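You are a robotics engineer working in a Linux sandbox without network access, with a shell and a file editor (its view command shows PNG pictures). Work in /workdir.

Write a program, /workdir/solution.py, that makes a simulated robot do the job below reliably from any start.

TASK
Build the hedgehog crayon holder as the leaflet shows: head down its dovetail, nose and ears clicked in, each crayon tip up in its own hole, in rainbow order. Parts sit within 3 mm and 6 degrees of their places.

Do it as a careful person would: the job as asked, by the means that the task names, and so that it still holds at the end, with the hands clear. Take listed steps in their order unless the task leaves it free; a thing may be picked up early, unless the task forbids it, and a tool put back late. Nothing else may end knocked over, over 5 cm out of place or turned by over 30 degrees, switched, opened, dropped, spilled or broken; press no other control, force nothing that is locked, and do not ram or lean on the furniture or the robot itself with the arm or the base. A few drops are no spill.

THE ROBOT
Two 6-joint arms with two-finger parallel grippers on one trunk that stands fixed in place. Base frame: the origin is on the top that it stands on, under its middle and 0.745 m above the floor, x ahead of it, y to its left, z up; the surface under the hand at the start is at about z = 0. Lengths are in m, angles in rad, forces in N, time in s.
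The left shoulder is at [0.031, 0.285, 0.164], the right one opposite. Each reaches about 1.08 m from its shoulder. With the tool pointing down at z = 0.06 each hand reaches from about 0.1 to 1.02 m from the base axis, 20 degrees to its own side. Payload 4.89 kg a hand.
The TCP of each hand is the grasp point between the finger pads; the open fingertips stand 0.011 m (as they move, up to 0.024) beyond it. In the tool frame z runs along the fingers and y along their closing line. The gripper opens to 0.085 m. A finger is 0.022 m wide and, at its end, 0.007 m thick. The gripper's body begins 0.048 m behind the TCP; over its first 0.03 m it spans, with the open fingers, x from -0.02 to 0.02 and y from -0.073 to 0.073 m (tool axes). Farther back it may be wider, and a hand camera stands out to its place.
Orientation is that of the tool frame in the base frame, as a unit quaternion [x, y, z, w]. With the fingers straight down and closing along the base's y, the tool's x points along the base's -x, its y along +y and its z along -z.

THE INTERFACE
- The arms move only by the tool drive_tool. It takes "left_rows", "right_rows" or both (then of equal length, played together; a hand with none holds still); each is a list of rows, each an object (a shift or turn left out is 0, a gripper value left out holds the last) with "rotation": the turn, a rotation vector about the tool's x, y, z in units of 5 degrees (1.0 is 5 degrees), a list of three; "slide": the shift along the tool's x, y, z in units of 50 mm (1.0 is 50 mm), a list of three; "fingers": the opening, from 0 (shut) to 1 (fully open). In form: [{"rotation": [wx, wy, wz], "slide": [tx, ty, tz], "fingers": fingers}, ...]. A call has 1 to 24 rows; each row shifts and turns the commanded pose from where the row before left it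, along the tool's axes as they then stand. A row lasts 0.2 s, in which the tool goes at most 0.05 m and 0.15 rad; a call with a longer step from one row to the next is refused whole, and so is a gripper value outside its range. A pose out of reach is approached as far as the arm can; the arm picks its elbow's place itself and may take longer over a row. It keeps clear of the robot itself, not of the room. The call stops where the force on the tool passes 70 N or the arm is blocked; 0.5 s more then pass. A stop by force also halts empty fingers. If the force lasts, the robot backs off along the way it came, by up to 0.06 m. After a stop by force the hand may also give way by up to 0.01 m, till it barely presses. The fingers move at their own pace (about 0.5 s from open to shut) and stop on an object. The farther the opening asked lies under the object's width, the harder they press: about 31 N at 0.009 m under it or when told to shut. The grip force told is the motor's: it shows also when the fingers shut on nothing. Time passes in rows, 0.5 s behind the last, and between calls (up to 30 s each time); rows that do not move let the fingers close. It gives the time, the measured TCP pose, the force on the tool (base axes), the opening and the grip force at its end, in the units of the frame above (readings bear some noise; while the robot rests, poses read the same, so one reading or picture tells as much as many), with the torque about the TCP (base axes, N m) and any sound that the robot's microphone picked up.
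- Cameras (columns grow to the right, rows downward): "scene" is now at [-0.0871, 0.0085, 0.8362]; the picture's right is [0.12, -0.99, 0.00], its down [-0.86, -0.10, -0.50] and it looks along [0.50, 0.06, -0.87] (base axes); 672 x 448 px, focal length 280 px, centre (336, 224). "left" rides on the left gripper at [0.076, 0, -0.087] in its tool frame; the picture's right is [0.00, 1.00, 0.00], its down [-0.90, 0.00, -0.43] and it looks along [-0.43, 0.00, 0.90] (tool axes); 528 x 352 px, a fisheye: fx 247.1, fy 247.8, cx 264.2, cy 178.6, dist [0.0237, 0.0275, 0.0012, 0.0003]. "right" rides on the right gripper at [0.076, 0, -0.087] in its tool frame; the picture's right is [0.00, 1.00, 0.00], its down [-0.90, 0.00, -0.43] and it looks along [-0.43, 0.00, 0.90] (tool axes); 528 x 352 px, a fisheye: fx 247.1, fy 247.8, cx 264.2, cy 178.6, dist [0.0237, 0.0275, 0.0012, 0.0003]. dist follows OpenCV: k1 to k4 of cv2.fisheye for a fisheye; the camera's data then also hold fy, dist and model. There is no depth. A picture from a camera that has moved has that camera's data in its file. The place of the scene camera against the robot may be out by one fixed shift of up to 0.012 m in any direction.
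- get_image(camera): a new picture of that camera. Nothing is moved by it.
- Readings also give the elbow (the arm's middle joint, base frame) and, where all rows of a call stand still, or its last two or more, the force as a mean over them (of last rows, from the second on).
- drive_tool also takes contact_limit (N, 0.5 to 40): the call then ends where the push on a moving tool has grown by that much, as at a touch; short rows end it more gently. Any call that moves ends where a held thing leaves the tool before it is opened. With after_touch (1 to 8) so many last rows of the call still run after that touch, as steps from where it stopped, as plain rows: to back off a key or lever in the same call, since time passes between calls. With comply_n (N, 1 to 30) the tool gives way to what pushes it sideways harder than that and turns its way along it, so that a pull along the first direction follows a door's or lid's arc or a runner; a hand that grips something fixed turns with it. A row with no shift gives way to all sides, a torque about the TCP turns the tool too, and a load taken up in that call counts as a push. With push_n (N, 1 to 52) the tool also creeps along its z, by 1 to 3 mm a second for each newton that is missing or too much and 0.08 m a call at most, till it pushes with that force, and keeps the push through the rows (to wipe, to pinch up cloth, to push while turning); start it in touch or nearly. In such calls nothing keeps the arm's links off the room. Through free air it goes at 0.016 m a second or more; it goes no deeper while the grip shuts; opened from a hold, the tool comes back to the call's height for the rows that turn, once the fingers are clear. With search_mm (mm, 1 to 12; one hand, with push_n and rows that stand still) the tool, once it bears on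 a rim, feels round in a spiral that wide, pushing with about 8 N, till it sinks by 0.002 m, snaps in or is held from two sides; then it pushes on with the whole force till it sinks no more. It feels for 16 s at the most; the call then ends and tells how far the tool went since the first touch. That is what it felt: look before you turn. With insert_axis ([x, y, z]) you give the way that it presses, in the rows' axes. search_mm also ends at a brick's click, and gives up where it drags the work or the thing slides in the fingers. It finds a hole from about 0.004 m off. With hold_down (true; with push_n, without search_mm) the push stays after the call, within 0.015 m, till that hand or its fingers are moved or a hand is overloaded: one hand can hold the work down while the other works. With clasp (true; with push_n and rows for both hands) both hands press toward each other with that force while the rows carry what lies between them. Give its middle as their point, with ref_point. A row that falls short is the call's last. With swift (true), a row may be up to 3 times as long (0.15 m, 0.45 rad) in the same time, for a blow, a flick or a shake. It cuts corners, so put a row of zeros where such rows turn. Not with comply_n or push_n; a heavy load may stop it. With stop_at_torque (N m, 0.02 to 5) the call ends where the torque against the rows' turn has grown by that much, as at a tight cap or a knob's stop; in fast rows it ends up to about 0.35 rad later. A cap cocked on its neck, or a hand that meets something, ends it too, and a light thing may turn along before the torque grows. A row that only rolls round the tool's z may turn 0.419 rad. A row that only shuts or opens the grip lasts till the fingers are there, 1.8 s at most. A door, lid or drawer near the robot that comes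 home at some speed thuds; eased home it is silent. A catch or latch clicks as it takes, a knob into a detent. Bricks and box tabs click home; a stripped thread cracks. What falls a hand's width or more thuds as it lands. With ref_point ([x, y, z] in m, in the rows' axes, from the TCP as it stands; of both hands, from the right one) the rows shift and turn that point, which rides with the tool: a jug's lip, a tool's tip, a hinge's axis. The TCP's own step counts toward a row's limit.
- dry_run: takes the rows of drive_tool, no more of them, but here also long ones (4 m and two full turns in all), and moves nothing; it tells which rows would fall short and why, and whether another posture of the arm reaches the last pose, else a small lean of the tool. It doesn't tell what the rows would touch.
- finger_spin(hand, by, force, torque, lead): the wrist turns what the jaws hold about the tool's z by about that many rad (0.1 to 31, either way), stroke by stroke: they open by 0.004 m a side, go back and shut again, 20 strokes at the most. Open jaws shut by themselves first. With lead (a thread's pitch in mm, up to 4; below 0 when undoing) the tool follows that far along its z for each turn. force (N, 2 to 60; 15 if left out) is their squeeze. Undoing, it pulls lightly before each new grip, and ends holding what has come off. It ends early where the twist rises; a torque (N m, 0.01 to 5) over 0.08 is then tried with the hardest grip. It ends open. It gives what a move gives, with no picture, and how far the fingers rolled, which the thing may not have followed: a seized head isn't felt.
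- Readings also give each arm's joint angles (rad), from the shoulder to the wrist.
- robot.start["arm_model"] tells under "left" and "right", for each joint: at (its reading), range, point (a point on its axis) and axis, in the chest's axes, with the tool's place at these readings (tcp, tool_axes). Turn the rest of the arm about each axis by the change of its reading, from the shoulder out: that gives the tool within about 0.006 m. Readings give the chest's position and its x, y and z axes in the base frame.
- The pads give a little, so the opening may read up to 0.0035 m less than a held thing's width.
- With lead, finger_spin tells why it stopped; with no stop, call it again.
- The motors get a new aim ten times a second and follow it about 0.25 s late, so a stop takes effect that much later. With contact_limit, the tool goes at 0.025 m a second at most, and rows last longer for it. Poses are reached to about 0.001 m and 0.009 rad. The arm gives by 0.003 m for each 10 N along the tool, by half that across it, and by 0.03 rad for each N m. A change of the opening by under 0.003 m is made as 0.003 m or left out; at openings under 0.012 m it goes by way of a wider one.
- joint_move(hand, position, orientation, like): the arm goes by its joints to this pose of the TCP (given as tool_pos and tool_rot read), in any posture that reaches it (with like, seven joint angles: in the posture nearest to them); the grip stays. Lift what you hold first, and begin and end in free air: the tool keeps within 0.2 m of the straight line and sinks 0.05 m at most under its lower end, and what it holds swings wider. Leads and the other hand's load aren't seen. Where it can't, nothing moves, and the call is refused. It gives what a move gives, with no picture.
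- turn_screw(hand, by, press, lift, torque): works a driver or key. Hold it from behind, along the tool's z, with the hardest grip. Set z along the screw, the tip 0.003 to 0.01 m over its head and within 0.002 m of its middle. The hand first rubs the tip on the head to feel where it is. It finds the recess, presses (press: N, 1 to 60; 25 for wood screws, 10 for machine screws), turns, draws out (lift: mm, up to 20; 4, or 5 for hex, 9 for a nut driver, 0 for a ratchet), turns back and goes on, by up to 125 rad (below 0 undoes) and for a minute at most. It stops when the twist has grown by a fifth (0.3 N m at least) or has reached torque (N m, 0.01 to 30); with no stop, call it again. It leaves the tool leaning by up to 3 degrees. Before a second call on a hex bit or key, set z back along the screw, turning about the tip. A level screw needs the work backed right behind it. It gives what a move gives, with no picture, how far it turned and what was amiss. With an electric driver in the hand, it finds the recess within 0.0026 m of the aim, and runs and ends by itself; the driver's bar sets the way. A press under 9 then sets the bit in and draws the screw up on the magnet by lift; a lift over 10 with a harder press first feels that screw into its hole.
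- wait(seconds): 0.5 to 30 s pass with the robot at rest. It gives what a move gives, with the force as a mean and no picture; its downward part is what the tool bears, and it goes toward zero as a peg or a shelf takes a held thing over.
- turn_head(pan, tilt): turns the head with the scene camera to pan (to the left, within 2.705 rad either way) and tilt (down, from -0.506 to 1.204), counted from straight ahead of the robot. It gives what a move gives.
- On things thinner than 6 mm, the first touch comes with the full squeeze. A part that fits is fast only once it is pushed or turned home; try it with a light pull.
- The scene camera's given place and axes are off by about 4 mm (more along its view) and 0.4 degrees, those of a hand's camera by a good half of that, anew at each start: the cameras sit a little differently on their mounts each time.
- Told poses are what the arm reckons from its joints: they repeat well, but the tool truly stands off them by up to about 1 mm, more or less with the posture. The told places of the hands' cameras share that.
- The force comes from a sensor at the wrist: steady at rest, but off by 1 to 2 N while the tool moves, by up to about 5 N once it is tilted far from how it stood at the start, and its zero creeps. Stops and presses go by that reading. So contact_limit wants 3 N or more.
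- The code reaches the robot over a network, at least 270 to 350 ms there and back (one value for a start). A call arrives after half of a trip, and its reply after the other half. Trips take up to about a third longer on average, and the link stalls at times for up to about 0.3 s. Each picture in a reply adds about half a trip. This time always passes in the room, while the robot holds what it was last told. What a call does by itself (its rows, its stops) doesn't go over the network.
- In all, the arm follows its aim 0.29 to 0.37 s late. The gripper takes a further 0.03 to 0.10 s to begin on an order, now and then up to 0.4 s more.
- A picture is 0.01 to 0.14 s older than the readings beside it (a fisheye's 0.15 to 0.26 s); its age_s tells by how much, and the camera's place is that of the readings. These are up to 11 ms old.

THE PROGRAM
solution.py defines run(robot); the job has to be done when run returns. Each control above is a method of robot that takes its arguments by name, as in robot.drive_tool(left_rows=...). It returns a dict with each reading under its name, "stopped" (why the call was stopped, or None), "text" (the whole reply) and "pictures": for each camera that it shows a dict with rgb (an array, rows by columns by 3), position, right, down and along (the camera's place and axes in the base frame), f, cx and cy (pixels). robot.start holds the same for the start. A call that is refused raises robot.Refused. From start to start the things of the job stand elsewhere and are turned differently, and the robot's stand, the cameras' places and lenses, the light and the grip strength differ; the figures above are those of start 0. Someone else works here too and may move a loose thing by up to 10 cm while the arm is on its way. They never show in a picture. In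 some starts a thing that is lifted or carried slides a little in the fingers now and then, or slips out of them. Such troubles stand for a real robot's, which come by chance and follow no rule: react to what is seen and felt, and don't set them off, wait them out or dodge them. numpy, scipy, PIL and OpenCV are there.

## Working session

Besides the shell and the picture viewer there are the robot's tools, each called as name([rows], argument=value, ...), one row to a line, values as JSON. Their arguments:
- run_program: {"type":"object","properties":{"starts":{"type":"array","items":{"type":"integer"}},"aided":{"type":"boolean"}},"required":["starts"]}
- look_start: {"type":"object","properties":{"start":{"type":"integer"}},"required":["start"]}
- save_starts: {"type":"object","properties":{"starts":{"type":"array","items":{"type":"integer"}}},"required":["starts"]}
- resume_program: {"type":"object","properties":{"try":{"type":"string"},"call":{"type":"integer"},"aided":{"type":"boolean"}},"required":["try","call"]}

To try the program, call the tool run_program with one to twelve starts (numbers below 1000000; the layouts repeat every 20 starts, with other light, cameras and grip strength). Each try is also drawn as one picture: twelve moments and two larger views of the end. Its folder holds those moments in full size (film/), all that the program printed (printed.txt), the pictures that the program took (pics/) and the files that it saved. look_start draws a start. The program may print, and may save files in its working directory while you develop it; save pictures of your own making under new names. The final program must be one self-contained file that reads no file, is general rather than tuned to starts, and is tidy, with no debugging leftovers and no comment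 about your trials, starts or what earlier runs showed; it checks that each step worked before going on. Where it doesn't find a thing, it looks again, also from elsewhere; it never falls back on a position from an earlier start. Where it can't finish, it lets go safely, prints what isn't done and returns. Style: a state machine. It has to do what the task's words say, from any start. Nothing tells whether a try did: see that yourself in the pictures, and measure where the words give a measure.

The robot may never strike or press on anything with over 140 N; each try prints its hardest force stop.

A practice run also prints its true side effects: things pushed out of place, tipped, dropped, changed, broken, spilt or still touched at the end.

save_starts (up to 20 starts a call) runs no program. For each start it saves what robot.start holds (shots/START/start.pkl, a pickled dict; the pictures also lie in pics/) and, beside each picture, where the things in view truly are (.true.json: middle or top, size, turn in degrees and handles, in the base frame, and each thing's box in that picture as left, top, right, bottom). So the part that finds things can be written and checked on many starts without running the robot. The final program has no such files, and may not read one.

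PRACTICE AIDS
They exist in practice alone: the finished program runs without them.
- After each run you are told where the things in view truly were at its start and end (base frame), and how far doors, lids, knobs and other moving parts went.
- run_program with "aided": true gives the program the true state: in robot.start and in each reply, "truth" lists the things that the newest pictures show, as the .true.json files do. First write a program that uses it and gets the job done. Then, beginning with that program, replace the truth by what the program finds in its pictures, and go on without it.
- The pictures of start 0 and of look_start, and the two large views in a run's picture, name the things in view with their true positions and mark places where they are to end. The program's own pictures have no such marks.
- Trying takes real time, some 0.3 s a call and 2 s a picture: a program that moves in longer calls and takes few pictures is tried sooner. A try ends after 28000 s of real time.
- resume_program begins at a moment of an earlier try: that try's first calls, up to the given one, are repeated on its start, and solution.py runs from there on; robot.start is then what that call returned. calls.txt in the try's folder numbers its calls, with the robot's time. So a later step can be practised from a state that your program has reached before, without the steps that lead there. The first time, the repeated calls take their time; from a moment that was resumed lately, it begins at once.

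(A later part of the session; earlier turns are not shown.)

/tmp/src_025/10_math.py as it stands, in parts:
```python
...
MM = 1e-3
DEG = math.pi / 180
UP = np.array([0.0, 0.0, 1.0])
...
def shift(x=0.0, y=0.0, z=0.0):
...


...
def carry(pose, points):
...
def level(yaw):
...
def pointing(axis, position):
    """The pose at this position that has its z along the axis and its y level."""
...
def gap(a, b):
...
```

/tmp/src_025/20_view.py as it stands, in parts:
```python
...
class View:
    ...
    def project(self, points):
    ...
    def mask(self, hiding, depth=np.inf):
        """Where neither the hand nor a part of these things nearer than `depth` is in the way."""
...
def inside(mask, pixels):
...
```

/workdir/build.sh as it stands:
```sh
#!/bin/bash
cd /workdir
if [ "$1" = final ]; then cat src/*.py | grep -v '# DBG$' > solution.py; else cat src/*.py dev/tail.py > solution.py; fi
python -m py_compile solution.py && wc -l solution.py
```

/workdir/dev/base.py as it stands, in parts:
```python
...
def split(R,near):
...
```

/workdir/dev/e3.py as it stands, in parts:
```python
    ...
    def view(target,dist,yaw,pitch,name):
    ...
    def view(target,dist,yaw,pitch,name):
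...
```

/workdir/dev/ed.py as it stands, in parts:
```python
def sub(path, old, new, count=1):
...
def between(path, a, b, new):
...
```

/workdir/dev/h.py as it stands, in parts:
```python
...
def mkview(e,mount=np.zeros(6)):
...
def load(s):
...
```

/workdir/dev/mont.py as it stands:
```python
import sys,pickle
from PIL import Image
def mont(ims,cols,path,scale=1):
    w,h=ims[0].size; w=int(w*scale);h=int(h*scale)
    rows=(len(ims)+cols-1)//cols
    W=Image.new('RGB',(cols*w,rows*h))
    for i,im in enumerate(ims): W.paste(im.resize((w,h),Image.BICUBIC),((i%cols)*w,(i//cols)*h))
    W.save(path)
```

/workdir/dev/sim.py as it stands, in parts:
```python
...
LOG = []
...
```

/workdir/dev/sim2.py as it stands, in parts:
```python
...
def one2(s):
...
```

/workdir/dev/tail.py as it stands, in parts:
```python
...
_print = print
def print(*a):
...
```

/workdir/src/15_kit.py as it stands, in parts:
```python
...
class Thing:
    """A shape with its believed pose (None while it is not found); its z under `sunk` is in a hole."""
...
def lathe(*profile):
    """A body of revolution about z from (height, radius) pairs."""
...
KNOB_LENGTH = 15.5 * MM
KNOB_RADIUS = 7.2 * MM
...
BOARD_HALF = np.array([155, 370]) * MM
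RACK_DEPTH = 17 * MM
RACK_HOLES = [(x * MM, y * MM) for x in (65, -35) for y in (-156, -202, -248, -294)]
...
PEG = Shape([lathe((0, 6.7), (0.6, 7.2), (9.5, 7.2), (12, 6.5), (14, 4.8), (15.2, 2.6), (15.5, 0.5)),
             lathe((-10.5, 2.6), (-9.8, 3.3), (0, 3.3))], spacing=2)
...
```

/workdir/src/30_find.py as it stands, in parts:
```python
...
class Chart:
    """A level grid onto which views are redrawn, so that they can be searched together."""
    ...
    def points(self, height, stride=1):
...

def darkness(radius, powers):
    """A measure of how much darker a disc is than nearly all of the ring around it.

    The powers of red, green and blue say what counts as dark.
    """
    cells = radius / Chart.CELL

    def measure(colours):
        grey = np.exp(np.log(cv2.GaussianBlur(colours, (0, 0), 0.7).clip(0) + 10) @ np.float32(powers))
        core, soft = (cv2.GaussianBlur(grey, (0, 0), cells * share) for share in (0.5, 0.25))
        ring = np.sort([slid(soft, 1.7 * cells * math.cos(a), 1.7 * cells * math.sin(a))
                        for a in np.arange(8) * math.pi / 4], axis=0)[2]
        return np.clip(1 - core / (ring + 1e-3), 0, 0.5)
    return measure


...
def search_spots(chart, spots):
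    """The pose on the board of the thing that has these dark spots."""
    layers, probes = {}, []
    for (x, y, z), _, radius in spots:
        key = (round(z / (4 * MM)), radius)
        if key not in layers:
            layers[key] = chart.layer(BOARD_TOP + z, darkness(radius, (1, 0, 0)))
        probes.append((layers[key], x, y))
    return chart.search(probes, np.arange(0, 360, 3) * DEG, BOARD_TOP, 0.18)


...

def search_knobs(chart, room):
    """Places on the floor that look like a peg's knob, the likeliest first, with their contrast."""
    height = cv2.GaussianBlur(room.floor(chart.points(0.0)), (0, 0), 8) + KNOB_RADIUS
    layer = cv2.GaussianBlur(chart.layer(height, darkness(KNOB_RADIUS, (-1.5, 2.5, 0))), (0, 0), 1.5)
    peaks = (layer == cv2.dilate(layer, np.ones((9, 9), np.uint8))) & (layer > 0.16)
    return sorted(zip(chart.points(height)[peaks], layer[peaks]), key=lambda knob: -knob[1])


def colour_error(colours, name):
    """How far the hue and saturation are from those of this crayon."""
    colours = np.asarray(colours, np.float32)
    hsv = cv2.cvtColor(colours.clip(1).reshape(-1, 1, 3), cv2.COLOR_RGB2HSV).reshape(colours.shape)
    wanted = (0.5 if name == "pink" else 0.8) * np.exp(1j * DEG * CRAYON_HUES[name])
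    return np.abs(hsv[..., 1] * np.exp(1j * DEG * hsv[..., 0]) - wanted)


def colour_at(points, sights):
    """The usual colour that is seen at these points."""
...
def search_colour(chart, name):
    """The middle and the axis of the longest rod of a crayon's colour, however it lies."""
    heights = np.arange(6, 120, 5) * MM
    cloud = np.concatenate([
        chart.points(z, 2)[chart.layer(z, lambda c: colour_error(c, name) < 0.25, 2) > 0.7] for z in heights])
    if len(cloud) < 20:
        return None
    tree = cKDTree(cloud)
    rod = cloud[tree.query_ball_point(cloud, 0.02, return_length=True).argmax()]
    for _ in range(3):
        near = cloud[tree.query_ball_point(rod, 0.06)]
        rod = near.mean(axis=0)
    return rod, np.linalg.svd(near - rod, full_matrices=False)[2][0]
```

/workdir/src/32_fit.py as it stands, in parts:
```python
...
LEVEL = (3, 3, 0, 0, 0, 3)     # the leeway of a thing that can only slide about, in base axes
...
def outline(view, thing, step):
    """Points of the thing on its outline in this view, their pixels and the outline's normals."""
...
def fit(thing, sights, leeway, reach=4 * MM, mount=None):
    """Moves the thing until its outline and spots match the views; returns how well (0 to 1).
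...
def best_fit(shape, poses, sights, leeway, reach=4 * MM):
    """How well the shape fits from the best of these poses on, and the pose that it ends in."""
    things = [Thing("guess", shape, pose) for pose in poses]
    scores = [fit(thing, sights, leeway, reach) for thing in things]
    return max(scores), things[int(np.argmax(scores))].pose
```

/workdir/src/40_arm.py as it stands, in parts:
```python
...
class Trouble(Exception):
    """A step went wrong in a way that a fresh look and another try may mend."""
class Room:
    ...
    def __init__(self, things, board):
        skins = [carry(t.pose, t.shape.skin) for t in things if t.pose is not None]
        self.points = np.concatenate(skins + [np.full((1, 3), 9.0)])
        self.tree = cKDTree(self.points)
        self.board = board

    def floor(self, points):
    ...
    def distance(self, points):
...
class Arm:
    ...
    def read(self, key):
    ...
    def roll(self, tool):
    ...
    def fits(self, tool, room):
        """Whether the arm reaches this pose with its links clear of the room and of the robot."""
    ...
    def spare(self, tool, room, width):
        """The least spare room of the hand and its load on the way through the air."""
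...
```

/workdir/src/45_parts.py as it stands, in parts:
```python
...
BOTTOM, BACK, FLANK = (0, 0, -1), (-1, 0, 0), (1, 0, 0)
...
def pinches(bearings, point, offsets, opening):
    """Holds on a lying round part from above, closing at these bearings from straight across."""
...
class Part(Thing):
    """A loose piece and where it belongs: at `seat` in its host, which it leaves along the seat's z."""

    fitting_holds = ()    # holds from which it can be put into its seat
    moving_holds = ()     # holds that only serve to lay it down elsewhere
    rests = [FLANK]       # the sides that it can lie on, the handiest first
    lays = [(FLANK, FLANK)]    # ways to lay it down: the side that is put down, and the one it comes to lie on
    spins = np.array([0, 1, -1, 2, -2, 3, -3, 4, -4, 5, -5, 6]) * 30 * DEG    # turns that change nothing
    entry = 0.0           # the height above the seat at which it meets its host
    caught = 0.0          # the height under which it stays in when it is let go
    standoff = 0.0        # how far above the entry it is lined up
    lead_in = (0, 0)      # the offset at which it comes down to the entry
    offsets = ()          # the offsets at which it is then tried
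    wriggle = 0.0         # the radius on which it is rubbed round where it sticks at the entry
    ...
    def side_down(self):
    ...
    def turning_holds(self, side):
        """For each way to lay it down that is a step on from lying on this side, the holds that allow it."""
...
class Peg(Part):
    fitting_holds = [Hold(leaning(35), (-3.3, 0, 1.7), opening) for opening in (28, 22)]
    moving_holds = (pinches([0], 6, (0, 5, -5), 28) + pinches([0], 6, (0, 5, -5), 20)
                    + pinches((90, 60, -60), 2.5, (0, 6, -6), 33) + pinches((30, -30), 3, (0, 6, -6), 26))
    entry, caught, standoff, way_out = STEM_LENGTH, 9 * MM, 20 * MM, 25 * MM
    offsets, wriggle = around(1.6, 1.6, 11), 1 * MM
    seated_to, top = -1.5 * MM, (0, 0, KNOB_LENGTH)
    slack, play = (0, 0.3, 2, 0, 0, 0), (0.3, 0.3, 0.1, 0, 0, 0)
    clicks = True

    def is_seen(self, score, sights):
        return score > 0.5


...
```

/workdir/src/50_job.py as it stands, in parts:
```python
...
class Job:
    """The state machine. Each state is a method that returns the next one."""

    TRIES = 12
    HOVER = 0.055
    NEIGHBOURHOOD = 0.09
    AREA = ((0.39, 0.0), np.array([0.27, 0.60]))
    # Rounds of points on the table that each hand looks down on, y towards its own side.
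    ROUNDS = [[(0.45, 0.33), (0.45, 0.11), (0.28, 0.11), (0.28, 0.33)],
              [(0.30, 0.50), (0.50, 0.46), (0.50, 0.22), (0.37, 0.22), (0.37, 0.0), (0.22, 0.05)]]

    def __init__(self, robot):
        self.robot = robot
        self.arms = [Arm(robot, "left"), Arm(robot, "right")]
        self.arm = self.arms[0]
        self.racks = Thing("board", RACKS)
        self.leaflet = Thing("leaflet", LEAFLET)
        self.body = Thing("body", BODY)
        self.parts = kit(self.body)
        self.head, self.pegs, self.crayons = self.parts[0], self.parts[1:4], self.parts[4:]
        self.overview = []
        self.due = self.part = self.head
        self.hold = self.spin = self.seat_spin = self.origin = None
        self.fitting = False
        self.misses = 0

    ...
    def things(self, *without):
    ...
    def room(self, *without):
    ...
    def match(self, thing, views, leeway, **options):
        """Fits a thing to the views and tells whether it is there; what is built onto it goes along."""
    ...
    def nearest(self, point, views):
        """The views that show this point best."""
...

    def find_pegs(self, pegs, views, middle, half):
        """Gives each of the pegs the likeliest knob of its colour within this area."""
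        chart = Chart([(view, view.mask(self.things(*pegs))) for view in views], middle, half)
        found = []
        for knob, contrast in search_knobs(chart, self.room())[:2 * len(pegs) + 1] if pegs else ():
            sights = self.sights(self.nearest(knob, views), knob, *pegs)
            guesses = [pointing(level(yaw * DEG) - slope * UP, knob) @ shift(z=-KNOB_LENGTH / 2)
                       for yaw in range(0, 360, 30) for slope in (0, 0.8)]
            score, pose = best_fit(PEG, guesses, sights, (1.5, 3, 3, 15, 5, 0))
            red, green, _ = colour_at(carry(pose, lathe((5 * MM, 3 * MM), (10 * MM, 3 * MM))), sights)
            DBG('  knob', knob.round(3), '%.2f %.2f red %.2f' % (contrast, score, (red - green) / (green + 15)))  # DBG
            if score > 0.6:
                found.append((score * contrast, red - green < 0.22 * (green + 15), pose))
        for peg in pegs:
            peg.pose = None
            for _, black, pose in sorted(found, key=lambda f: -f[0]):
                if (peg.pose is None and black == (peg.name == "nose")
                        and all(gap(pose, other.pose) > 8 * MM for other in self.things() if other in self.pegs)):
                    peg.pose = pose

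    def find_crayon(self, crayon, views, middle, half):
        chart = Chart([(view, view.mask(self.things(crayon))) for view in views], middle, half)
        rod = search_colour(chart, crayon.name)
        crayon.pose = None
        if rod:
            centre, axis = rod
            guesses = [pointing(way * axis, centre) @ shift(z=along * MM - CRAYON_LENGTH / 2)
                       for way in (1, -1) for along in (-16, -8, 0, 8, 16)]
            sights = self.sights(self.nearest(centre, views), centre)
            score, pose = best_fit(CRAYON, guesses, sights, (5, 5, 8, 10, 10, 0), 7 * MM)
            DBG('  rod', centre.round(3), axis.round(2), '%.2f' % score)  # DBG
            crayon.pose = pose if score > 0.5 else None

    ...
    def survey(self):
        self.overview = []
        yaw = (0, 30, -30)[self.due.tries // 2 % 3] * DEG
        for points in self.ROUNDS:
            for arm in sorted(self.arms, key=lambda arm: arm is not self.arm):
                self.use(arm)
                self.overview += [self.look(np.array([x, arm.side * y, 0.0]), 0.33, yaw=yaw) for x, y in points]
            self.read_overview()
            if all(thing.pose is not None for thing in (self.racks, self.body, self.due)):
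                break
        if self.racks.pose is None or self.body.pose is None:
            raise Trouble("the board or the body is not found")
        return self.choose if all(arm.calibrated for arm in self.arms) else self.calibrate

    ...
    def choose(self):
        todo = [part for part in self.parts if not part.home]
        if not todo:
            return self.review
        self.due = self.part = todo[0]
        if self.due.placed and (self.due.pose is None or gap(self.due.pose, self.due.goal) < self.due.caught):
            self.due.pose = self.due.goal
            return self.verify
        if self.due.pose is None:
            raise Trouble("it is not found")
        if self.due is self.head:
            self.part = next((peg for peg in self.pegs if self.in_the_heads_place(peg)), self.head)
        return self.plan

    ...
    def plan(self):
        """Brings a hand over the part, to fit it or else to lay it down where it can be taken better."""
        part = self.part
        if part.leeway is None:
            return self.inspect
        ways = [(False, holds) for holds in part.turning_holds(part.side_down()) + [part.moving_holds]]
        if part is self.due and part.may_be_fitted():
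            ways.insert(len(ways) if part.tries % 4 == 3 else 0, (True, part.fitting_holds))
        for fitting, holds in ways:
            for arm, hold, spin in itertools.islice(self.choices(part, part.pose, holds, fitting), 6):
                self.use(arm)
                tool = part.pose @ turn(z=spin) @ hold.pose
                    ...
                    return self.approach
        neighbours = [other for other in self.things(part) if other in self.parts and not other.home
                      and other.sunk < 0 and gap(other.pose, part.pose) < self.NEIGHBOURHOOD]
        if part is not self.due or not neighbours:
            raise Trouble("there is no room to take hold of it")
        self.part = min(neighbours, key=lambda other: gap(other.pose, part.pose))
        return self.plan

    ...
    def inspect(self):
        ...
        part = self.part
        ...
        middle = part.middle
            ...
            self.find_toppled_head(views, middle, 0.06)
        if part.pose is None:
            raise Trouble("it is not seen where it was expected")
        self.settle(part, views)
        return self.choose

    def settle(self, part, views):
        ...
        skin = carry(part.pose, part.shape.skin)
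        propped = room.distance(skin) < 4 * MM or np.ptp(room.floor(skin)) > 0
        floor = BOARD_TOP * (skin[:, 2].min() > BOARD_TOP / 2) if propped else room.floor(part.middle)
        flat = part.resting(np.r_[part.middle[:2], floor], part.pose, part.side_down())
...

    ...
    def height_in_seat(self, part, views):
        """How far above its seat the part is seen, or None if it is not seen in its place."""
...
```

```bash
cd /workdir && for d in runs/028*; do echo $d; grep -E 'TRIAL|  width|^!!|lay' $d/dbg.txt | uniq | sed 's/err .*//; s/  lay.*/LAID/; s/^!! [a-z ]*:/!/' | cut -c1-44 | tr '\n' '|' | sed 's/TRIAL/\n/g'; echo; done; for s in 0 8 14; do python dev/track.py 028_start$s 'nose| ear' | tail -n +4 | cut -c1-100; done
```

```text
runs/028_start0

 -30 -6 3 1 nose|! there is no room to take hold of it|
 90 6 0 0 right ear|! it is not seen where it was expected|
runs/028_start1

 90 -6 3 1 nose|  width 25.2 |LAID|
 -30 6 3 1 left ear|  width 14.4 |LAID|
 90 6 2 1 nose|  width 26.1 |LAID|
 60 6 5 0 right ear|! there is no room to take hold of it|
 -30 6 2 1 nose|! there is no room to take hold of it|
 30 0 4 0 right ear|  width 0.0 |! the fingers did not close on it as planned|
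 60 -6 3 1 right ear|  width 0.0 |! the fingers did not close on it as planned|
 -30 6 1 1 right ear|  width 14.4 |LAID|
 -60 -6 4 0 left ear|  width 5.7 |! the fingers did not close on it as planned|
 -30 6 2 1 left ear|  width 17.1 |LAID|
 90 -6 0 0 left ear|  width 26.1 |LAID|
 -30 6 3 0 right ear|  width 14.4 |LAID|
 90 -6 0 1 nose|! there is no room to take hold of it|
 30 6 0 0 nose|! there is no room to take hold of it|
 -60 0 4 0 right ear|! there is no room to take hold of it|
 -60 0 0 0 left ear|  width 14.7 |LAID|!! Not done: head, nose, left ear, right ear|
runs/028_start14

 60 6 3 0 nose|! it is not seen where it was expected|
runs/028_start8

 75 -6 4 0 left ear|! there is no room to take hold of it|
 90 0 1 0 left ear|  width 25.8 |LAID|
 75 -6 1 0 left ear|  width 25.8 |LAID|
 30 -6 5 0 right ear|! there is no room to take hold of it|
 90 0 3 0 right ear|  width 25.8 |LAID|
 60 0 4 0 left ear|! there is no room to take hold of it|
 -30 -6 0 0 right ear|  width 15.0 |LAID|
 90 0 2 0 nose|  width 25.8 |LAID|
 30 6 3 0 nose|! there is no room to take hold of it|
 90 6 0 0 right ear|! it is not seen where it was expected|
21 inspect right ear left 162 #74 | hedgehog ear [0.218, 0.112, 0.017] 146.0 90
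24 inspect left ear left 198 #94 | hedgehog ear [0.404, 0.216, 0.016] -14.0 90
33 inspect left ear left 294 #143 | hedgehog ear [0.402, 0.333, 0.016] 120.0 90
42 inspect nose left 386 #191 | hedgehog nose [0.35, 0.39, 0.016] -47.0 90
18 inspect nose left 131 #65 | hedgehog nose [0.33, 0.354, 0.017] -155.0 90
```

```bash
cd /workdir && grep -A14 -m1 TRIAL runs/027_start1/dbg.txt | cut -c1-230; python dev/track.py 027_start1 ' ear' | cut -c1-100
```

```text
TRIAL 90 -6 5 1 right ear
-- inspect right ear left 130 #65
   pic 18 (call 68)
   pic 19 (call 71)
  knob [ 0.449 -0.004  0.013] 0.47 0.88 red 0.60
  settle 0.88 0.87 True [-1.    0.    0.01] [447.1  -0.2  16.9]
  settled right ear [446.6   0.6  16.2] yaw -61.1 err [-0.4 -0.4  0.2] T -110.0 90
-- _choose right ear left 147 #71
-- plan right ear left 147 #71
-- approach right ear left 156 #74
   pic 20 (call 75)
  match right ear 0.88  [447.2   0.8  16.2] yaw -61.9 err [ 0.2 -0.2  0.2] T -110.0 90
-- take right ear left 156 #75
   >> 78 stopped in row 14 (left hand): the held thing left the tool; the commanded pose is now the measured one
!! right ear: the left hand was stopped: stopped in row 14 (left hand): the held thing left the tool; the commanded pose is now the measured one
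0 _survey2 head left 11 #4 | hedgehog ear [0.447, 0.001, 0.016] -110.0 90
0 _survey2 head left 11 #4 | hedgehog ear [0.325, 0.113, 0.016] -155.0 90
```

```bash
cd /workdir && cat > dev/o12.py <<'EOF'
exec(open('/workdir/dev/h.py').read())
class Fake: start = pickle.load(open('/workdir/shots/0/start.pkl','rb'))
DBG = lambda *a, **k: None
rng = np.random.default_rng(0)
cases = [('026_start37', [35, 36]), ('026_start37', [45, 46])]
for run in ('026_start36', '026_start29', '026_start31', '026_start34'):
    T = open('runs/%s/dbg.txt' % run).read().split('\n')
    for i, l in enumerate(T):
        if l.startswith('-- inspect') and ('ear' in l or 'nose' in l) and T[i + 2].startswith('   pic'): cases.append((run, [int(T[i + k].split()[1]) for k in (1, 2)]))
_ne = nearest_edges
def score(pose, sights, lev):
    global nearest_edges
    m = n = 0
    for v, free in sights:
        p, px, nm = outline(v, Thing('', PEG, pose), 1.5); s = inside(free, px); n += max(s.sum(), .4 * len(s))
        if s.any():
            o, c = _ne(v, px[s], nm[s], 2); m += np.minimum(c * .2 / lev, 1) @ np.exp(-.5 * o ** 2)
    return m / n
last = None
for run, idx in cases:
    if run != last: L = pickle.load(open('runs/%s/log.pkl' % run, 'rb')); last = run
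    j = Job(Fake); D = dict(L[idx[0]]['things'])
    for t in (j.racks, j.leaflet, j.body, *j.parts): t.pose = D.get(t.name)
    views = [mkview(L[i], L[i]['mount']) for i in idx]
    c = min([np.array(t['centre']) for t in L[idx[0]]['truth'] if ' ear' in t['name'] or 'nose' in t['name']], key=lambda c: np.linalg.norm(views[0].project(c) - views[0].centre + (0, 35)))
    out = []
    for k in range(5):
        knob = c + (0 if k == 0 else level(rng.uniform(0, 7)) * rng.uniform(.03, .05))
        sights = j.sights(views, knob, *j.pegs)
        guesses = [pointing(level(yaw * DEG), knob) @ shift(z=-.0025) for yaw in range(0, 360, 30)]
        s, pose = best_fit(PEG, guesses, sights, (1.5, 3, 3, 15, 5, 0))
        out.append([score(pose, sights, l) for l in (.2, .12, .08)])
    print(run, idx, c, np.array(out[0]), 'false max', np.max(out[1:], axis=0))
EOF
python dev/o12.py | cut -c1-110
```

```text
026_start37 [35, 36] [0.52 0.16 0.01] [0.71 0.72 0.73] false max [0.41 0.5  0.55]
026_start37 [45, 46] [0.52 0.16 0.01] [0.81 0.82 0.82] false max [0.36 0.41 0.44]
026_start36 [18, 19] [0.33 0.14 0.02] [0.77 0.78 0.78] false max [0.36 0.46 0.57]
026_start36 [26, 27] [0.44 0.29 0.02] [0.83 0.84 0.84] false max [0.24 0.28 0.32]
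026_start36 [29, 30] [0.4  0.25 0.02] [0.84 0.84 0.84] false max [0.24 0.28 0.32]
026_start36 [35, 36] [0.35 0.2  0.02] [0.77 0.79 0.79] false max [0.23 0.28 0.34]
026_start36 [38, 39] [0.35 0.22 0.02] [0.91 0.93 0.93] false max [0.12 0.2  0.27]
026_start36 [44, 45] [0.42 0.07 0.02] [0.87 0.89 0.89] false max [0.35 0.48 0.55]
026_start36 [54, 55] [0.42 0.07 0.02] [0.72 0.73 0.73] false max [0.17 0.28 0.41]
026_start36 [65, 66] [0.47 0.17 0.01] [0.73 0.76 0.76] false max [0.38 0.45 0.49]
026_start36 [95, 96] [0.47 0.17 0.01] [0.72 0.75 0.76] false max [0.46 0.47 0.48]
026_start36 [105, 106] [0.47 0.17 0.01] [0.72 0.74 0.75] false max [0.26 0.27 0.28]
026_start36 [115, 116] [0.47 0.17 0.01] [0.75 0.77 0.77] false max [0.5  0.51 0.52]
026_start36 [137, 138] [0.47 0.17 0.01] [0.86 0.88 0.89] false max [0.31 0.39 0.45]
026_start36 [140, 141] [0.41 0.14 0.02] [0.82 0.83 0.83] false max [0.29 0.32 0.38]
026_start36 [143, 144] [0.4  0.14 0.02] [0.82 0.85 0.85] false max [0.24 0.28 0.32]
026_start29 [23, 24] [0.33 0.31 0.02] [0.91 0.91 0.91] false max [0.11 0.17 0.24]
026_start29 [29, 30] [0.45 0.03 0.02] [0.86 0.86 0.86] false max [0.19 0.31 0.42]
026_start29 [35, 36] [0.54 0.08 0.01] [0.91 0.91 0.91] false max [0.29 0.32 0.36]
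026_start29 [38, 39] [0.46 0.08 0.02] [0.89 0.91 0.91] false max [0.3  0.36 0.41]
026_start31 [18, 19] [0.26 0.12 0.02] [0.92 0.93 0.93] false max [0.23 0.29 0.37]
026_start31 [21, 22] [0.33 0.13 0.02] [0.81 0.81 0.81] false max [0.09 0.15 0.22]
026_start31 [37, 38] [0.21 0.11 0.02] [0.75 0.77 0.78] false max [0.28 0.38 0.49]
026_start31 [40, 41] [0.18 0.17 0.02] [0.87 0.88 0.88] false max [0.24 0.3  0.33]
026_start31 [43, 44] [0.18 0.17 0.02] [0.89 0.92 0.92] false max [0.14 0.18 0.22]
026_start31 [49, 50] [0.24 0.11 0.02] [0.82 0.82 0.82] false max [0.16 0.25 0.36]
026_start31 [52, 53] [0.21 0.11 0.02] [0.8  0.81 0.81] false max [0.29 0.32 0.36]
026_start31 [63, 64] [0.37 0.19 0.02] [0.82 0.83 0.83] false max [0.19 0.28 0.36]
026_start31 [66, 67] [0.38 0.19 0.02] [0.78 0.79 0.79] false max [0.11 0.18 0.26]
026_start31 [69, 70] [0.38 0.19 0.02] [0.78 0.79 0.79] false max [0.17 0.23 0.3 ]
026_start31 [106, 107] [0.12 0.24 0.01] [0.88 0.89 0.9 ] false max [0.32 0.37 0.43]
026_start31 [117, 118] [0.12 0.24 0.01] [0.86 0.89 0.89] false max [0.28 0.32 0.37]
026_start34 [23, 24] [0.26 0.33 0.02] [0.9  0.91 0.91] false max [0.23 0.33 0.42]
026_start34 [26, 27] [0.35 0.28 0.02] [0.93 0.94 0.94] false max [0.07 0.12 0.17]
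026_start34 [32, 33] [0.43 0.14 0.02] [0.85 0.85 0.85] false max [0.27 0.32 0.36]
026_start34 [38, 39] [0.4  0.23 0.02] [0.82 0.82 0.82] false max [0.23 0.28 0.34]
```

```bash
cd /workdir && cat > dev/o13.py <<'EOF'
exec(open('/workdir/dev/h.py').read())
class Fake: start = pickle.load(open('/workdir/shots/0/start.pkl','rb'))
DBG = lambda *a, **k: None
cases = [('026_start37', [35, 36]), ('026_start37', [45, 46])] + [('026_start36', [i, i + 1]) for i in (18, 54, 65, 95, 105, 115)] + [('026_start29', [35, 36]), ('026_start31', [37, 38])]
def G(knob, yaws, slopes, spread=0, n=1):
    return [pointing(level(yaw * DEG) - slope * UP, knob + spread * level(k * 2 * math.pi / n + (2.4 * i if n == 1 else 0))) @ shift(z=-KNOB_LENGTH / 2) for i, (yaw, slope) in enumerate(itertools.product(yaws, slopes)) for k in range(n)]
LW = (1.5, 3, 3, 15, 5, 0); Y = range(0, 360, 30)
K = lambda p: carry(p, KNOB_LENGTH / 2 * UP)
def v0(k, s): return best_fit(PEG, G(k, Y, (0, .8)), s, LW)
def v1(k, s): return best_fit(PEG, G(k, Y, (0, .8)), s, (1.5, 6, 6, 15, 5, 0), 8 * MM)
def v2(k, s):
    a = best_fit(PEG, G(k, Y, (0, .8), 6 * MM), s, LW); k2 = K(a[1]); k2[2] = k[2]
    return max(a, v0(k2, s), key=lambda x: x[0])
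def v3(k, s):
    a = best_fit(PEG, G(k, Y, (0,), 6 * MM, 5), s, LW); k2 = K(a[1]); k2[2] = k[2]
    return max(a, v0(k2, s), key=lambda x: x[0])
def one(c):
    run, idx = c; L = pickle.load(open('runs/%s/log.pkl' % run, 'rb')); rng = np.random.default_rng(1)
    j = Job(Fake); D = dict(L[idx[0]]['things'])
    for t in (j.racks, j.leaflet, j.body, *j.parts): t.pose = D.get(t.name)
    views = [mkview(L[i], L[i]['mount']) for i in idx]
    c = min([np.array(t['centre']) for t in L[idx[0]]['truth'] if ' ear' in t['name'] or 'nose' in t['name']], key=lambda c: np.linalg.norm(views[0].project(c) - views[0].centre + (0, 35)))
    sights = j.sights(views, c, *j.pegs)
    ref = best_fit(PEG, [pointing(level(yaw * DEG), c) @ shift(z=-.0025) for yaw in Y], sights, LW)[1]
    chart = Chart([(v, v.mask(j.things(*j.pegs))) for v in views], c, 0.03)
    kn = search_knobs(chart, j.room()); out = ''
    starts = [kn[0][0]] + [K(ref) + 8 * MM * level(a) for a in np.arange(5) * 1.256]
    for f in (v0, v1, v2, v3):
        t = time.process_time(); r = [f(k, sights) for k in starts]
        out += ' ' + ''.join('+' if gap(p, ref) < 2 * MM and s > .6 else '-' for s, p in r) + ' %.1f' % ((time.process_time() - t) / 6)
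    return '%s %s off %s' % (run, idx, ((kn[0][0] - K(ref)) / MM).round(0)) + out
from multiprocessing import Pool
with Pool(2) as p:
    for l in p.imap(one, cases): print(l, flush=True)
EOF
python dev/o13.py | cut -c1-110
```

```text
026_start37 [35, 36] off [6. 0. 0.] ------ 0.6 ------ 0.6 ++++++ 1.3 ++++++ 2.1
026_start37 [45, 46] off [ 7.  1. -1.] ------ 0.6 ------ 0.7 +-+-+- 1.3 ++++++ 2.2
026_start36 [18, 19] off [ 4. -3.  0.] +----- 0.6 ++--++ 0.7 ++++++ 1.3 ++++++ 2.2
026_start36 [54, 55] off [ 3. -2. -0.] +----- 0.6 -+---+ 0.7 -+++++ 1.3 ++-+-+ 2.3
026_start36 [65, 66] off [10.  1. -0.] ------ 0.7 ------ 0.7 +--+-+ 1.3 ++++++ 2.3
026_start36 [95, 96] off [10.  1.  0.] ------ 0.6 ------ 0.7 +-+--+ 1.3 -+++++ 2.3
026_start36 [105, 106] off [9. 1. 0.] ------ 0.7 ------ 0.7 -+++-+ 1.3 ++++++ 2.4
026_start36 [115, 116] off [9. 1. 0.] ------ 0.7 ------ 0.7 -++++- 1.3 ++++++ 2.4
026_start29 [35, 36] off [ 0.  1. -1.] +---+- 0.6 +-++++ 0.7 ++++++ 1.3 ++++++ 2.2
026_start31 [37, 38] off [ 2. -3. -0.] +----- 0.7 +--+++ 0.7 ++++++ 1.3 ++++++ 2.3
```

```bash
cd /workdir && cat dev/ed.py && python - <<'EOF'
exec(open('dev/ed.py').read())
sub('30_find', '''def darkness(radius, powers):
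    """A measure of how much darker a disc is than nearly all of the ring around it.
''', '''def darkness(radius, powers, most):
    """A measure, up to `most`, of how much darker a disc is than nearly all of the ring around it.
''')
sub('30_find', "(ring + 1e-3), 0, 0.5)", "(ring + 1e-3), 0, most)")
sub('30_find', "darkness(radius, (1, 0, 0))", "darkness(radius, (1, 0, 0), 0.5)")
sub('30_find', "darkness(KNOB_RADIUS, (-1.5, 2.5, 0))", "darkness(KNOB_RADIUS, (-1.5, 2.5, 0), 1.0)")
EOF
sed -i 's/for f in (v0, v1, v2, v3)/for f in (v0,)/; s/((kn\[0\]\[0\] - K(ref)) \/ MM).round(0))/(((kn[0][0] - K(ref)) \/ MM).round(0), round(float(kn[0][1]), 2)))/' dev/o13.py; python dev/o13.py | cut -c1-110
```

```text
def sub(path, old, new, count=1):
    path = '/workdir/src/' + path
    s = open(path).read()
    assert s.count(old) >= 1, (path, old[:60])
    open(path, 'w').write(s.replace(old, new, count))
def between(path, a, b, new):
    path = '/workdir/src/' + path
    s = open(path).read()
    i = s.index(a); j = s.index(b, i) if b else len(s)
    open(path, 'w').write(s[:i] + new + s[j:])
026_start37 [35, 36] off (array([6., 0., 0.]), 0.37) ------ 0.6
026_start37 [45, 46] off (array([ 7.,  1., -1.]), 0.39) ------ 0.6
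026_start36 [18, 19] off (array([ 4., -3.,  0.]), 0.46) +----- 0.6
026_start36 [54, 55] off (array([ 3., -2., -0.]), 0.46) +----- 0.6
026_start36 [65, 66] off (array([10.,  1., -0.]), 0.41) ------ 0.6
026_start36 [95, 96] off (array([10.,  1.,  0.]), 0.41) ------ 0.6
026_start36 [105, 106] off (array([9., 1., 0.]), 0.42) ------ 0.7
026_start36 [115, 116] off (array([9., 1., 0.]), 0.38) ------ 0.7
026_start29 [35, 36] off (array([ 0.,  1., -1.]), 0.46) +---+- 0.6
026_start31 [37, 38] off (array([ 2., -3., -0.]), 0.48) +----- 0.7Traceback (most recent call last):
  File "<stdin>", line 2, in <module>
  File "<string>", line 3, in sub
FileNotFoundError: [Errno 2] No such file or directory: '/workdir/src/30_find'
```

```bash
cd /workdir && sed -i "s|path = '/workdir/src/' + path|path = '/workdir/src/' + path.removesuffix('.py') + '.py'|" dev/ed.py && python - <<'EOF'
exec(open('dev/ed.py').read())
sub('30_find', '''def darkness(radius, powers):
    """A measure of how much darker a disc is than nearly all of the ring around it.
''', '''def darkness(radius, powers, most):
    """A measure, up to `most`, of how much darker a disc is than nearly all of the ring around it.
''')
sub('30_find', "(ring + 1e-3), 0, 0.5)", "(ring + 1e-3), 0, most)")
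sub('30_find', "darkness(radius, (1, 0, 0))", "darkness(radius, (1, 0, 0), 0.5)")
sub('30_find', "darkness(KNOB_RADIUS, (-1.5, 2.5, 0))", "darkness(KNOB_RADIUS, (-1.5, 2.5, 0), 1.0)")
EOF
python dev/o13.py | cut -c1-110
```

```text
026_start37 [35, 36] off (array([ 7.,  1., -0.]), 0.4) ------ 0.7
026_start37 [45, 46] off (array([ 7.,  1., -1.]), 0.4) ------ 0.7
026_start36 [18, 19] off (array([ 4., -3.,  0.]), 0.54) +----- 0.6
026_start36 [54, 55] off (array([ 3., -2., -0.]), 0.52) +----- 0.7
026_start36 [65, 66] off (array([10.,  1., -0.]), 0.41) ------ 0.7
026_start36 [95, 96] off (array([10.,  1.,  0.]), 0.41) ------ 0.7
026_start36 [105, 106] off (array([9., 1., 0.]), 0.42) ------ 0.7
026_start36 [115, 116] off (array([9., 1., 0.]), 0.38) ------ 0.7
026_start29 [35, 36] off (array([ 0., -0., -1.]), 0.53) +---+- 0.6
026_start31 [37, 38] off (array([ 2., -3., -0.]), 0.65) +----- 0.7
```

```bash
cd /workdir && python - <<'EOF'
s=open('dev/o13.py').read()
s=s.replace("def one(c):","""def mk(r, n, step):
    def v(k, s):
        a = best_fit(PEG, G(k, range(0, 360, step), (0,), r * MM, n) + G(k, range(0, 360, step), (0, .8)), s, LW); k2 = K(a[1]); k2[2] = k[2]
        return max(a, v0(k2, s), key=lambda x: x[0])
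    return v
def one(c):""").replace("for f in (v0,)","for f in (mk(7, 6, 45), mk(7, 6, 30), mk(8, 8, 30))").replace("(((kn[0][0] - K(ref)) / MM).round(0), round(float(kn[0][1]), 2))", "''")
open('dev/o13.py','w').write(s)
EOF
python dev/o13.py | cut -c1-110
```

```text
026_start37 [35, 36] off  ++++++ 2.2 ++++++ 3.1 ++++++ 4.0
026_start37 [45, 46] off  +-++++ 2.3 ++++++ 3.1 ++++++ 3.9
026_start36 [18, 19] off  ++++++ 2.4 ++++++ 3.2 ++++++ 3.6
026_start36 [54, 55] off  -++-++ 2.4 +++-++ 3.3 +++--+ 3.8
026_start36 [65, 66] off  ++++++ 2.2 --++++ 3.0 ++++++ 3.6
026_start36 [95, 96] off  ++++++ 2.3 ++++++ 3.1 ++++++ 3.6
026_start36 [105, 106] off  ++++++ 2.2 -+++++ 3.1 ++++++ 3.6
026_start36 [115, 116] off  ++++++ 2.2 ++++++ 3.1 ++++++ 3.6
026_start29 [35, 36] off  ++++++ 2.1 ++++++ 2.8 ++++++ 3.4
026_start31 [37, 38] off  ++++++ 2.2 ++++++ 3.0 ++++++ 3.7
```

```bash
cd /workdir && python - <<'EOF'
s=open('dev/o13.py').read()
s=s.replace("def one(c):","""def bf(shape, poses, sights, leeway, reach=4 * MM):
    things = [Thing('', shape, p) for p in poses]
    while True:
        scores = [fit(t, sights, leeway, reach) for t in things]
        things = [things[i] for i in np.argsort(scores)[::-1][:len(things) // 3]] or things[int(np.argmax(scores))]
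        if not isinstance(things, list): return max(scores), things.pose
def mk2(r, n, step):
    return lambda k, s: bf(PEG, G(k, range(0, 360, step), (0,), r * MM, n) + G(k, range(0, 360, 30), (0, .8)), s, LW)
def one(c):""").replace("for f in (mk(7, 6, 45), mk(7, 6, 30), mk(8, 8, 30))","for f in (mk2(7, 6, 45), mk2(7, 6, 30), mk2(7, 1, 5))")
open('dev/o13.py','w').write(s)
EOF
python dev/o13.py | cut -c1-110
```

```text
026_start37 [35, 36] off  ------ 2.5 ------ 3.2 ------ 3.3
026_start37 [45, 46] off  ----+- 2.5 ++++++ 3.3 +++-++ 3.4
026_start36 [18, 19] off  ++++++ 2.4 ++++++ 3.2 ++++++ 3.0
026_start36 [54, 55] off  -++-++ 2.6 -++-++ 3.3 +++-++ 3.2
026_start36 [65, 66] off  ++++++ 2.4 ++++++ 3.2 ++++++ 3.4
026_start36 [95, 96] off  ++++++ 2.4 ++++++ 3.2 ++++++ 3.4
026_start36 [105, 106] off  ++++++ 2.4 ++++++ 3.2 ++++++ 3.3
026_start36 [115, 116] off  ++++++ 2.5 ++++++ 3.3 ++++++ 3.3
026_start29 [35, 36] off  +++++- 2.5 ++++++ 3.3 +++++- 3.3
026_start31 [37, 38] off  ++++++ 2.7 ++++++ 3.5 ++++++ 3.4
```

```bash
cd /workdir && cat > dev/o14.py <<'EOF'
exec(open('/workdir/dev/o13.py').read().split('def one(c)')[0])
ims = []
for run, idx in (cases[0], cases[3]):
    L = pickle.load(open('runs/%s/log.pkl' % run, 'rb'))
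    j = Job(Fake); D = dict(L[idx[0]]['things'])
    for t in (j.racks, j.leaflet, j.body, *j.parts): t.pose = D.get(t.name)
    views = [mkview(L[i], L[i]['mount']) for i in idx]
    c = min([np.array(t['centre']) for t in L[idx[0]]['truth'] if ' ear' in t['name'] or 'nose' in t['name']], key=lambda c: np.linalg.norm(views[0].project(c) - views[0].centre + (0, 35)))
    sights = j.sights(views, c, *j.pegs)
    s0, ref = best_fit(PEG, [pointing(level(yaw * DEG), c) @ shift(z=-.0025) for yaw in Y], sights, LW)
    kn = search_knobs(Chart([(v, v.mask(j.things(*j.pegs))) for v in views], c, 0.03), j.room())
    s1, p = mk2(7, 6, 45)(kn[0][0], sights)
    print(c, s0, carry(ref, .0025 * UP) / MM, ref[:3, 2], s1, carry(p, .0025 * UP) / MM, p[:3, 2])
    for v in views:
        N, S = 54, 6
        o = np.clip(v.project(c).round().astype(int) - N // 2, 0, (528 - N, 352 - N))
        im = cv2.resize(v.image[o[1]:o[1] + N, o[0]:o[0] + N].astype(np.uint8), None, fx=S, fy=S, interpolation=cv2.INTER_CUBIC)
        for q, col in ((ref, (0, 255, 0)), (p, (255, 0, 255))):
            for x in outline(v, Thing('', PEG, q), 2)[1]: cv2.circle(im, tuple(((x - o + .5) * S - .5).round().astype(int).tolist()), 1, col, -1)
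        ims.append(im)
cv2.imwrite('/workdir/v/a.png', np.hstack(ims)[..., ::-1])
EOF
python dev/o14.py
```

```text
[0.52 0.16 0.01] 0.695799072261849 [521.96 158.7    7.31] [-0.41 -0.91 -0.01] 0.6378863727984025 [522.06 158.06  10.38] [-0.45 -0.76 -0.47]
[0.42 0.07 0.02] 0.7261436286665323 [422.89  67.15  15.99] [0.02 0.99 0.1 ] 0.7244492807907926 [423.33  67.62  13.33] [-0.06  0.87  0.49]
```

View /workdir/v/a.png

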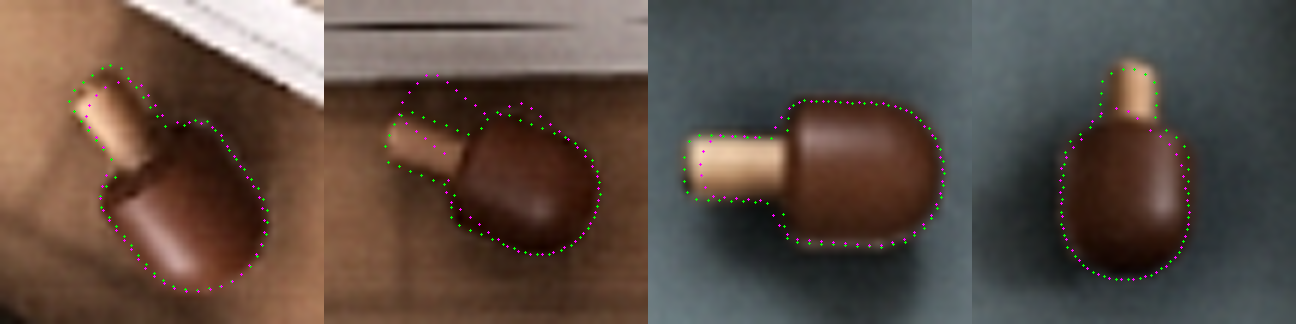

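```bash
cd /workdir && cp -r src /tmp/src_026 && python - <<'EOF'
exec(open('dev/ed.py').read())
between('32_fit', '    things = [Thing("guess", shape, pose) for pose in poses]', None, '''    things = [Thing("guess", shape, pose) for pose in poses]
    while things:
        scores = {thing: fit(thing, sights, leeway, reach) for thing in things}
        things = sorted(things, key=scores.get, reverse=True)[:len(things) // 3]
    best = max(scores, key=scores.get)
    return scores[best], best.pose
''')
between('30_find', 'def search_knobs', 'def colour_error', '''def search_knobs(chart, room, blanks):
    """Places on the floor that look like a peg's knob; those that have drawn a blank come later."""
    height = cv2.GaussianBlur(room.floor(chart.points(0.0)), (0, 0), 8) + KNOB_RADIUS
    layer = cv2.GaussianBlur(chart.layer(height, darkness(KNOB_RADIUS, (-1.5, 2.5, 0), 1.0)), (0, 0), 1.5)
    peaks = (layer == cv2.dilate(layer, np.ones((9, 9), np.uint8))) & (layer > 0.16)
    knobs = chart.points(height)[peaks]
    failures = np.sum(cdist(knobs, np.reshape(blanks, (-1, 3))) < 0.015, axis=1)
    return knobs[np.argsort(-layer[peaks] * 0.7 ** failures)]


''')
between('50_job', '    def find_pegs', '    def find_crayon', '''    def find_pegs(self, pegs, views, middle, half):
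        """Gives each of the pegs the likeliest knob of its colour within this area."""
        chart = Chart([(view, view.mask(self.things(*pegs))) for view in views], middle, half)
        for peg in pegs:
            peg.pose = None
        for knob in search_knobs(chart, self.room(), self.blanks)[:len(pegs) + 6]:
            if all(peg.pose is not None for peg in pegs):
                break
            sights = self.sights(self.nearest(knob, views), knob, *pegs)
            starts = [(knob, 0.8), (knob, 0)] + [(knob + 7 * MM * level(k * 60 * DEG), 0) for k in range(6)]
            guesses = [pointing(level(yaw * DEG) - slope * UP, start) @ shift(z=-KNOB_LENGTH / 2)
                       for start, slope in starts for yaw in range(0, 360, 30)]
            score, pose = best_fit(PEG, guesses, sights, (1.5, 3, 3, 15, 5, 0))
            red, green, _ = colour_at(carry(pose, lathe((5 * MM, 3 * MM), (10 * MM, 3 * MM))), sights)
            black = red - green < 0.22 * (green + 15)
            DBG('  knob', knob.round(3), '%.2f red %.2f' % (score, (red - green) / (green + 15)))  # DBG
            for peg in pegs:
                if (score > 0.55 and peg.pose is None and black == (peg.name == "nose")
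                        and all(gap(pose, other.pose) > 8 * MM for other in self.things() if other in self.pegs)):
                    peg.pose = pose

''')
sub('50_job', "        self.overview = []\n        self.due", "        self.overview = []\n        self.blanks = []\n        self.due")
sub('50_job', '''        if part.pose is None:
            raise Trouble("it is not seen where it was expected")''', '''        if part.pose is None:
            self.blanks.append(middle)
            raise Trouble("it is not seen where it was expected")''')
sub('50_job', "AREA = ((0.39, 0.0), np.array([0.27, 0.60]))", "AREA = ((0.35, 0.0), np.array([0.35, 0.60]))")
sub('50_job', "(0.37, 0.0), (0.22, 0.05)]]", "(0.37, 0.0), (0.22, 0.05), (0.12, 0.2)]]")
sub('50_job', "            if all(thing.pose is not None for thing in (self.racks, self.body, self.due)):",
              "            if self.due.tries < 4 and all(thing.pose is not None for thing in (self.racks, self.body, self.due)):")
# the board's rim
sub('15_kit', "RACK_DEPTH = 17 * MM", '''BOARD_RIM = np.array([(*(BOARD_HALF + 1 * MM) * corner, 0) for along in np.linspace(-1, 1, 301) for side in (1, -1)
                      for corner in ((along, side), (side, along))])
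RACK_DEPTH = 17 * MM''')
sub('40_arm', '''        self.points = np.concatenate(skins + [np.full((1, 3), 9.0)])
''', '''        self.points = np.concatenate(skins + [[10 * UP] if board is None else carry(board, BOARD_RIM)])
''')
sub('50_job', "        propped = room.distance(skin) < 4 * MM or np.ptp(room.floor(skin)) > 0\n", "        propped = room.distance(skin) < 4 * MM\n")
# tiers of holds
sub('45_parts', '''    moving_holds = (pinches([0], 6, (0, 5, -5), 28) + pinches([0], 6, (0, 5, -5), 20)
                    + pinches((90, 60, -60), 2.5, (0, 6, -6), 33) + pinches((30, -30), 3, (0, 6, -6), 26))
''', '''    moving_holds = pinches([0], 6, (0, 5, -5), 28) + pinches([0], 6, (0, 5, -5), 20)
    awkward_holds = pinches((90, 75, -75), 2.5, (0, 6, -6), 33) + pinches((30, -30), 3, (0, 6, -6), 26)
''')
sub('45_parts', "    rests = [FLANK]       #", "    awkward_holds = ()    # the same, but less sure\n    rests = [FLANK]       #")
sub('50_job', "part.turning_holds(part.side_down()) + [part.moving_holds]]", "part.turning_holds(part.side_down()) + [part.moving_holds, part.awkward_holds]]")
sub('50_job', '''        neighbours = [other for other in self.things(part) if other in self.parts and not other.home
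                      and other.sunk < 0 and gap(other.pose, part.pose) < self.NEIGHBOURHOOD]
        if part is not self.due or not neighbours:
            raise Trouble("there is no room to take hold of it")
        self.part = min(neighbours, key=lambda other: gap(other.pose, part.pose))
''', '''        loose = {other: np.linalg.norm(other.middle - part.middle) for other in self.things(part)
                 if other in self.parts and not other.home and other.sunk < 0}
        if part is not self.due or min(loose.values(), default=np.inf) > self.NEIGHBOURHOOD - 0.01:
            raise Trouble("there is no room to take hold of it")
        self.part = min(loose, key=loose.get)
''')
sub('50_job', "        if self.due.placed and (self.due.pose is None or gap(self.due.pose, self.due.goal) < self.due.caught):",
              "        if self.due.placed and (self.due.pose is None or self.due.tries % 2):")
sub('50_job', '''        for _ in range(3):
            height = self.height_in_seat(part, views[-2:])
''', '''        for _ in range(3):
            self.match(part.host, views[-2:], LEVEL)
            height = self.height_in_seat(part, views[-2:])
''')
EOF
./build.sh; python dev/o9.py 20 28 2>&1 | cut -c1-100 | head -12; cat dev/o7.py
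```

```text
1737 solution.py
  match body 0.82  [364.6 -19.9  31.4]
  match head 0.15  [582.5  64.9  26.3]
  match board 0.64  [ 349.9 -139.    17.3]
  toppled [0.38 0.2  0.01] 0.74 [-0.51 -0.   -0.86] 
  knob [0.47 0.12 0.02] 0.90 red 0.62 
  knob [0.47 0.04 0.02] 0.86 red 0.65 
  knob [0.35 0.34 0.02] 0.86 red 0.07 
27.899976015090942
[([0.371, 0.204, 0.023], -59.0, 151)]
[[-0.45  0.85  0.27  0.38]
 [ 0.73  0.52 -0.43  0.19]
 [-0.51 -0.   -0.86  0.05]
exec(open('/workdir/dev/sim.py').read().split("if __name__")[0])
s = int(sys.argv[1])
_go = Job.go
def go(self, goal, opening=None):
    try: _go(self, goal, opening)
    except Trouble:
        a = self.arm; room = self.room(); _print('from', a.aim[:3, 3], a.aim[:3, 2], a.roll(a.aim), 'to', goal[:3, 3], goal[:3, 2], a.roll(goal))
        for h in (max(a.aim[2, 3], goal[2, 3]), .44):
            over = [shift(z=h - e[2, 3]) @ e for e in (a.aim, goal)]
            _print(h, ''.join('x' if a.links(p) is None else '.' if a.fits(p, room) else 'r' if a.rest_of_robot.query(a.links(p))[0].min() < a.ROBOT_ROOM else 'f' for p in a.line(*over)), ''.join('.' if a.spare(p, room, .085) > a.MARGIN else 's' for p in a.line(*over)))
        raise
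Job.go = go
_print(one(s))
```

```bash
cd /workdir && python - <<'EOF'
exec(open('dev/ed.py').read())
sub('50_job', '''            for peg in pegs:
                if (score > 0.55 and peg.pose is None and black == (peg.name == "nose")
                        and all(gap(pose, other.pose) > 8 * MM for other in self.things() if other in self.pegs)):
                    peg.pose = pose
''', '''            takers = [peg for peg in pegs if peg.pose is None and black == (peg.name == "nose")]
            if takers and score > 0.55 and all(np.linalg.norm(carry(pose, PEG.middle) - peg.middle) > 10 * MM
                                               for peg in self.pegs if peg.pose is not None):
                takers[0].pose = pose
''')
EOF
cat > dev/o15.py <<'EOF'
exec(open('/workdir/dev/sim2.py').read().split('from multiprocessing')[0])
_look = Job.look
def look(self, point, *a, **k):
    try: return _look(self, point, *a, **k)
    except Trouble:
        arm = self.arm; _print('look fail', arm.name, point, 'from', arm.aim[:3, 3], arm.aim[:3, 2], 'roll', arm.roll(arm.aim), 'views', len(k.get('apart', ())), 'fits', arm.fits(arm.aim, self.room()), arm.spare(arm.aim, self.room(), arm.width), arm.width)
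        raise
Job.look = look
for s in eval(sys.argv[1]):
    _print(one2(s)[:150])
    if len(sys.argv) > 2: _print('\n'.join(l for l in LOG if l.startswith(('  lay', '-- take')))[:900])
EOF
python dev/o15.py "[56,59]"; python dev/o15.py "[1011]";  python dev/o15.py "[1014]"; python dev/o15.py "[51]" 1
```

```text
look fail right [ 0.185 -0.037  0.029] from [0.226 0.034 0.086] [-0.354 -0.612 -0.707] roll -0.05622426722572566 views 2 fits True 0.02062772970099386 0.085
 56 (0.02, 0, 1)  323   5 ASIDE:leeaL ASIDE:heR <head: there is no free place to look from> ASIDE:heR heL <OK> [1 0 0] [0.51 0.   0.86] [ 1.38  0.   -
look fail right [ 0.185 -0.013  0.04 ] from [0.2   0.014 0.096] [ 0.  0. -1.] roll -0.08719800165760423 views 2 fits True 0.02828473713967936 0.085
 59 (0, 1, 0)  302   5 ASIDE:heR <head: there is no free place to look from> ASIDE:heL ASIDE:heL heL <OK> [-1  0  0] [ 0.  0. -1.] [ 0.  0. -1.]
look fail right [ 0.185 -0.008  0.016] from [ 0.17  -0.008  0.078] [-0.259  0.    -0.966] roll -2.289345284820753 views 2 fits True 0.042306763758377795 0.085
1011 teal  202   6 ASIDE:teR <teal: there is no free place to look from> teR <OK> 
look fail right [ 0.185 -0.037  0.016] from [ 0.194 -0.037  0.116] [-0.259  0.    -0.966] roll -2.379315054297438 views 2 fits True 0.03522738878525208 0.085
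1014 orange  213   8 ASIDE:orR <orange: there is no free place to look from> orL <OK> 
 51 (0, -1, 0)  751  18 ASIDE:noL ASIDE:rieaL ASIDE:heR ASIDE:heR ASIDE:heR ASIDE:heR ASIDE:heR ASIDE:heR ASIDE:heR ASIDE:heR ASIDE:heR ASIDE:heR <Not
-- take nose left 112
  lay [1 0 0] (1, 0, 0) [0.212 0.137 0.009] 60
-- take right ear left 147
  lay [1 0 0] (1, 0, 0) [0.405 0.137 0.009] 90
-- take head right 196
  lay [ 0 -1  0] (0, -1, 0) [0.378 0.312 0.009] 90
-- take head right 255
  lay [ 0 -1  0] (0, -1, 0) [0.378 0.312 0.009] 90
-- take head right 314
  lay [ 0 -1  0] (0, -1, 0) [0.378 0.312 0.009] 90
-- take head right 372
  lay [ 0 -1  0] (0, -1, 0) [0.378 0.312 0.009] 90
-- take head right 431
  lay [ 0 -1  0] (0, -1, 0) [0.378 0.312 0.009] 90
-- take head right 489
  lay [ 0 -1  0] (0, -1, 0) [0.378 0.312 0.009] 90
-- take head right 548
  lay [ 0 -1  0] (0, -1, 0) [0.378 0.312 0.009] 90
-- take head right 606
  lay [ 0 -1  0] (0, -1, 0) [0.378 0.312 0.009] 90
-- take head right 665
  lay [ 0 -1  0] (0, -1, 0) [0.378 0.312 0.009] 90
-- take head right 723
  lay [ 0 -1  0] (0, -1, 0) [0.378 0.312 0.009] 90
```

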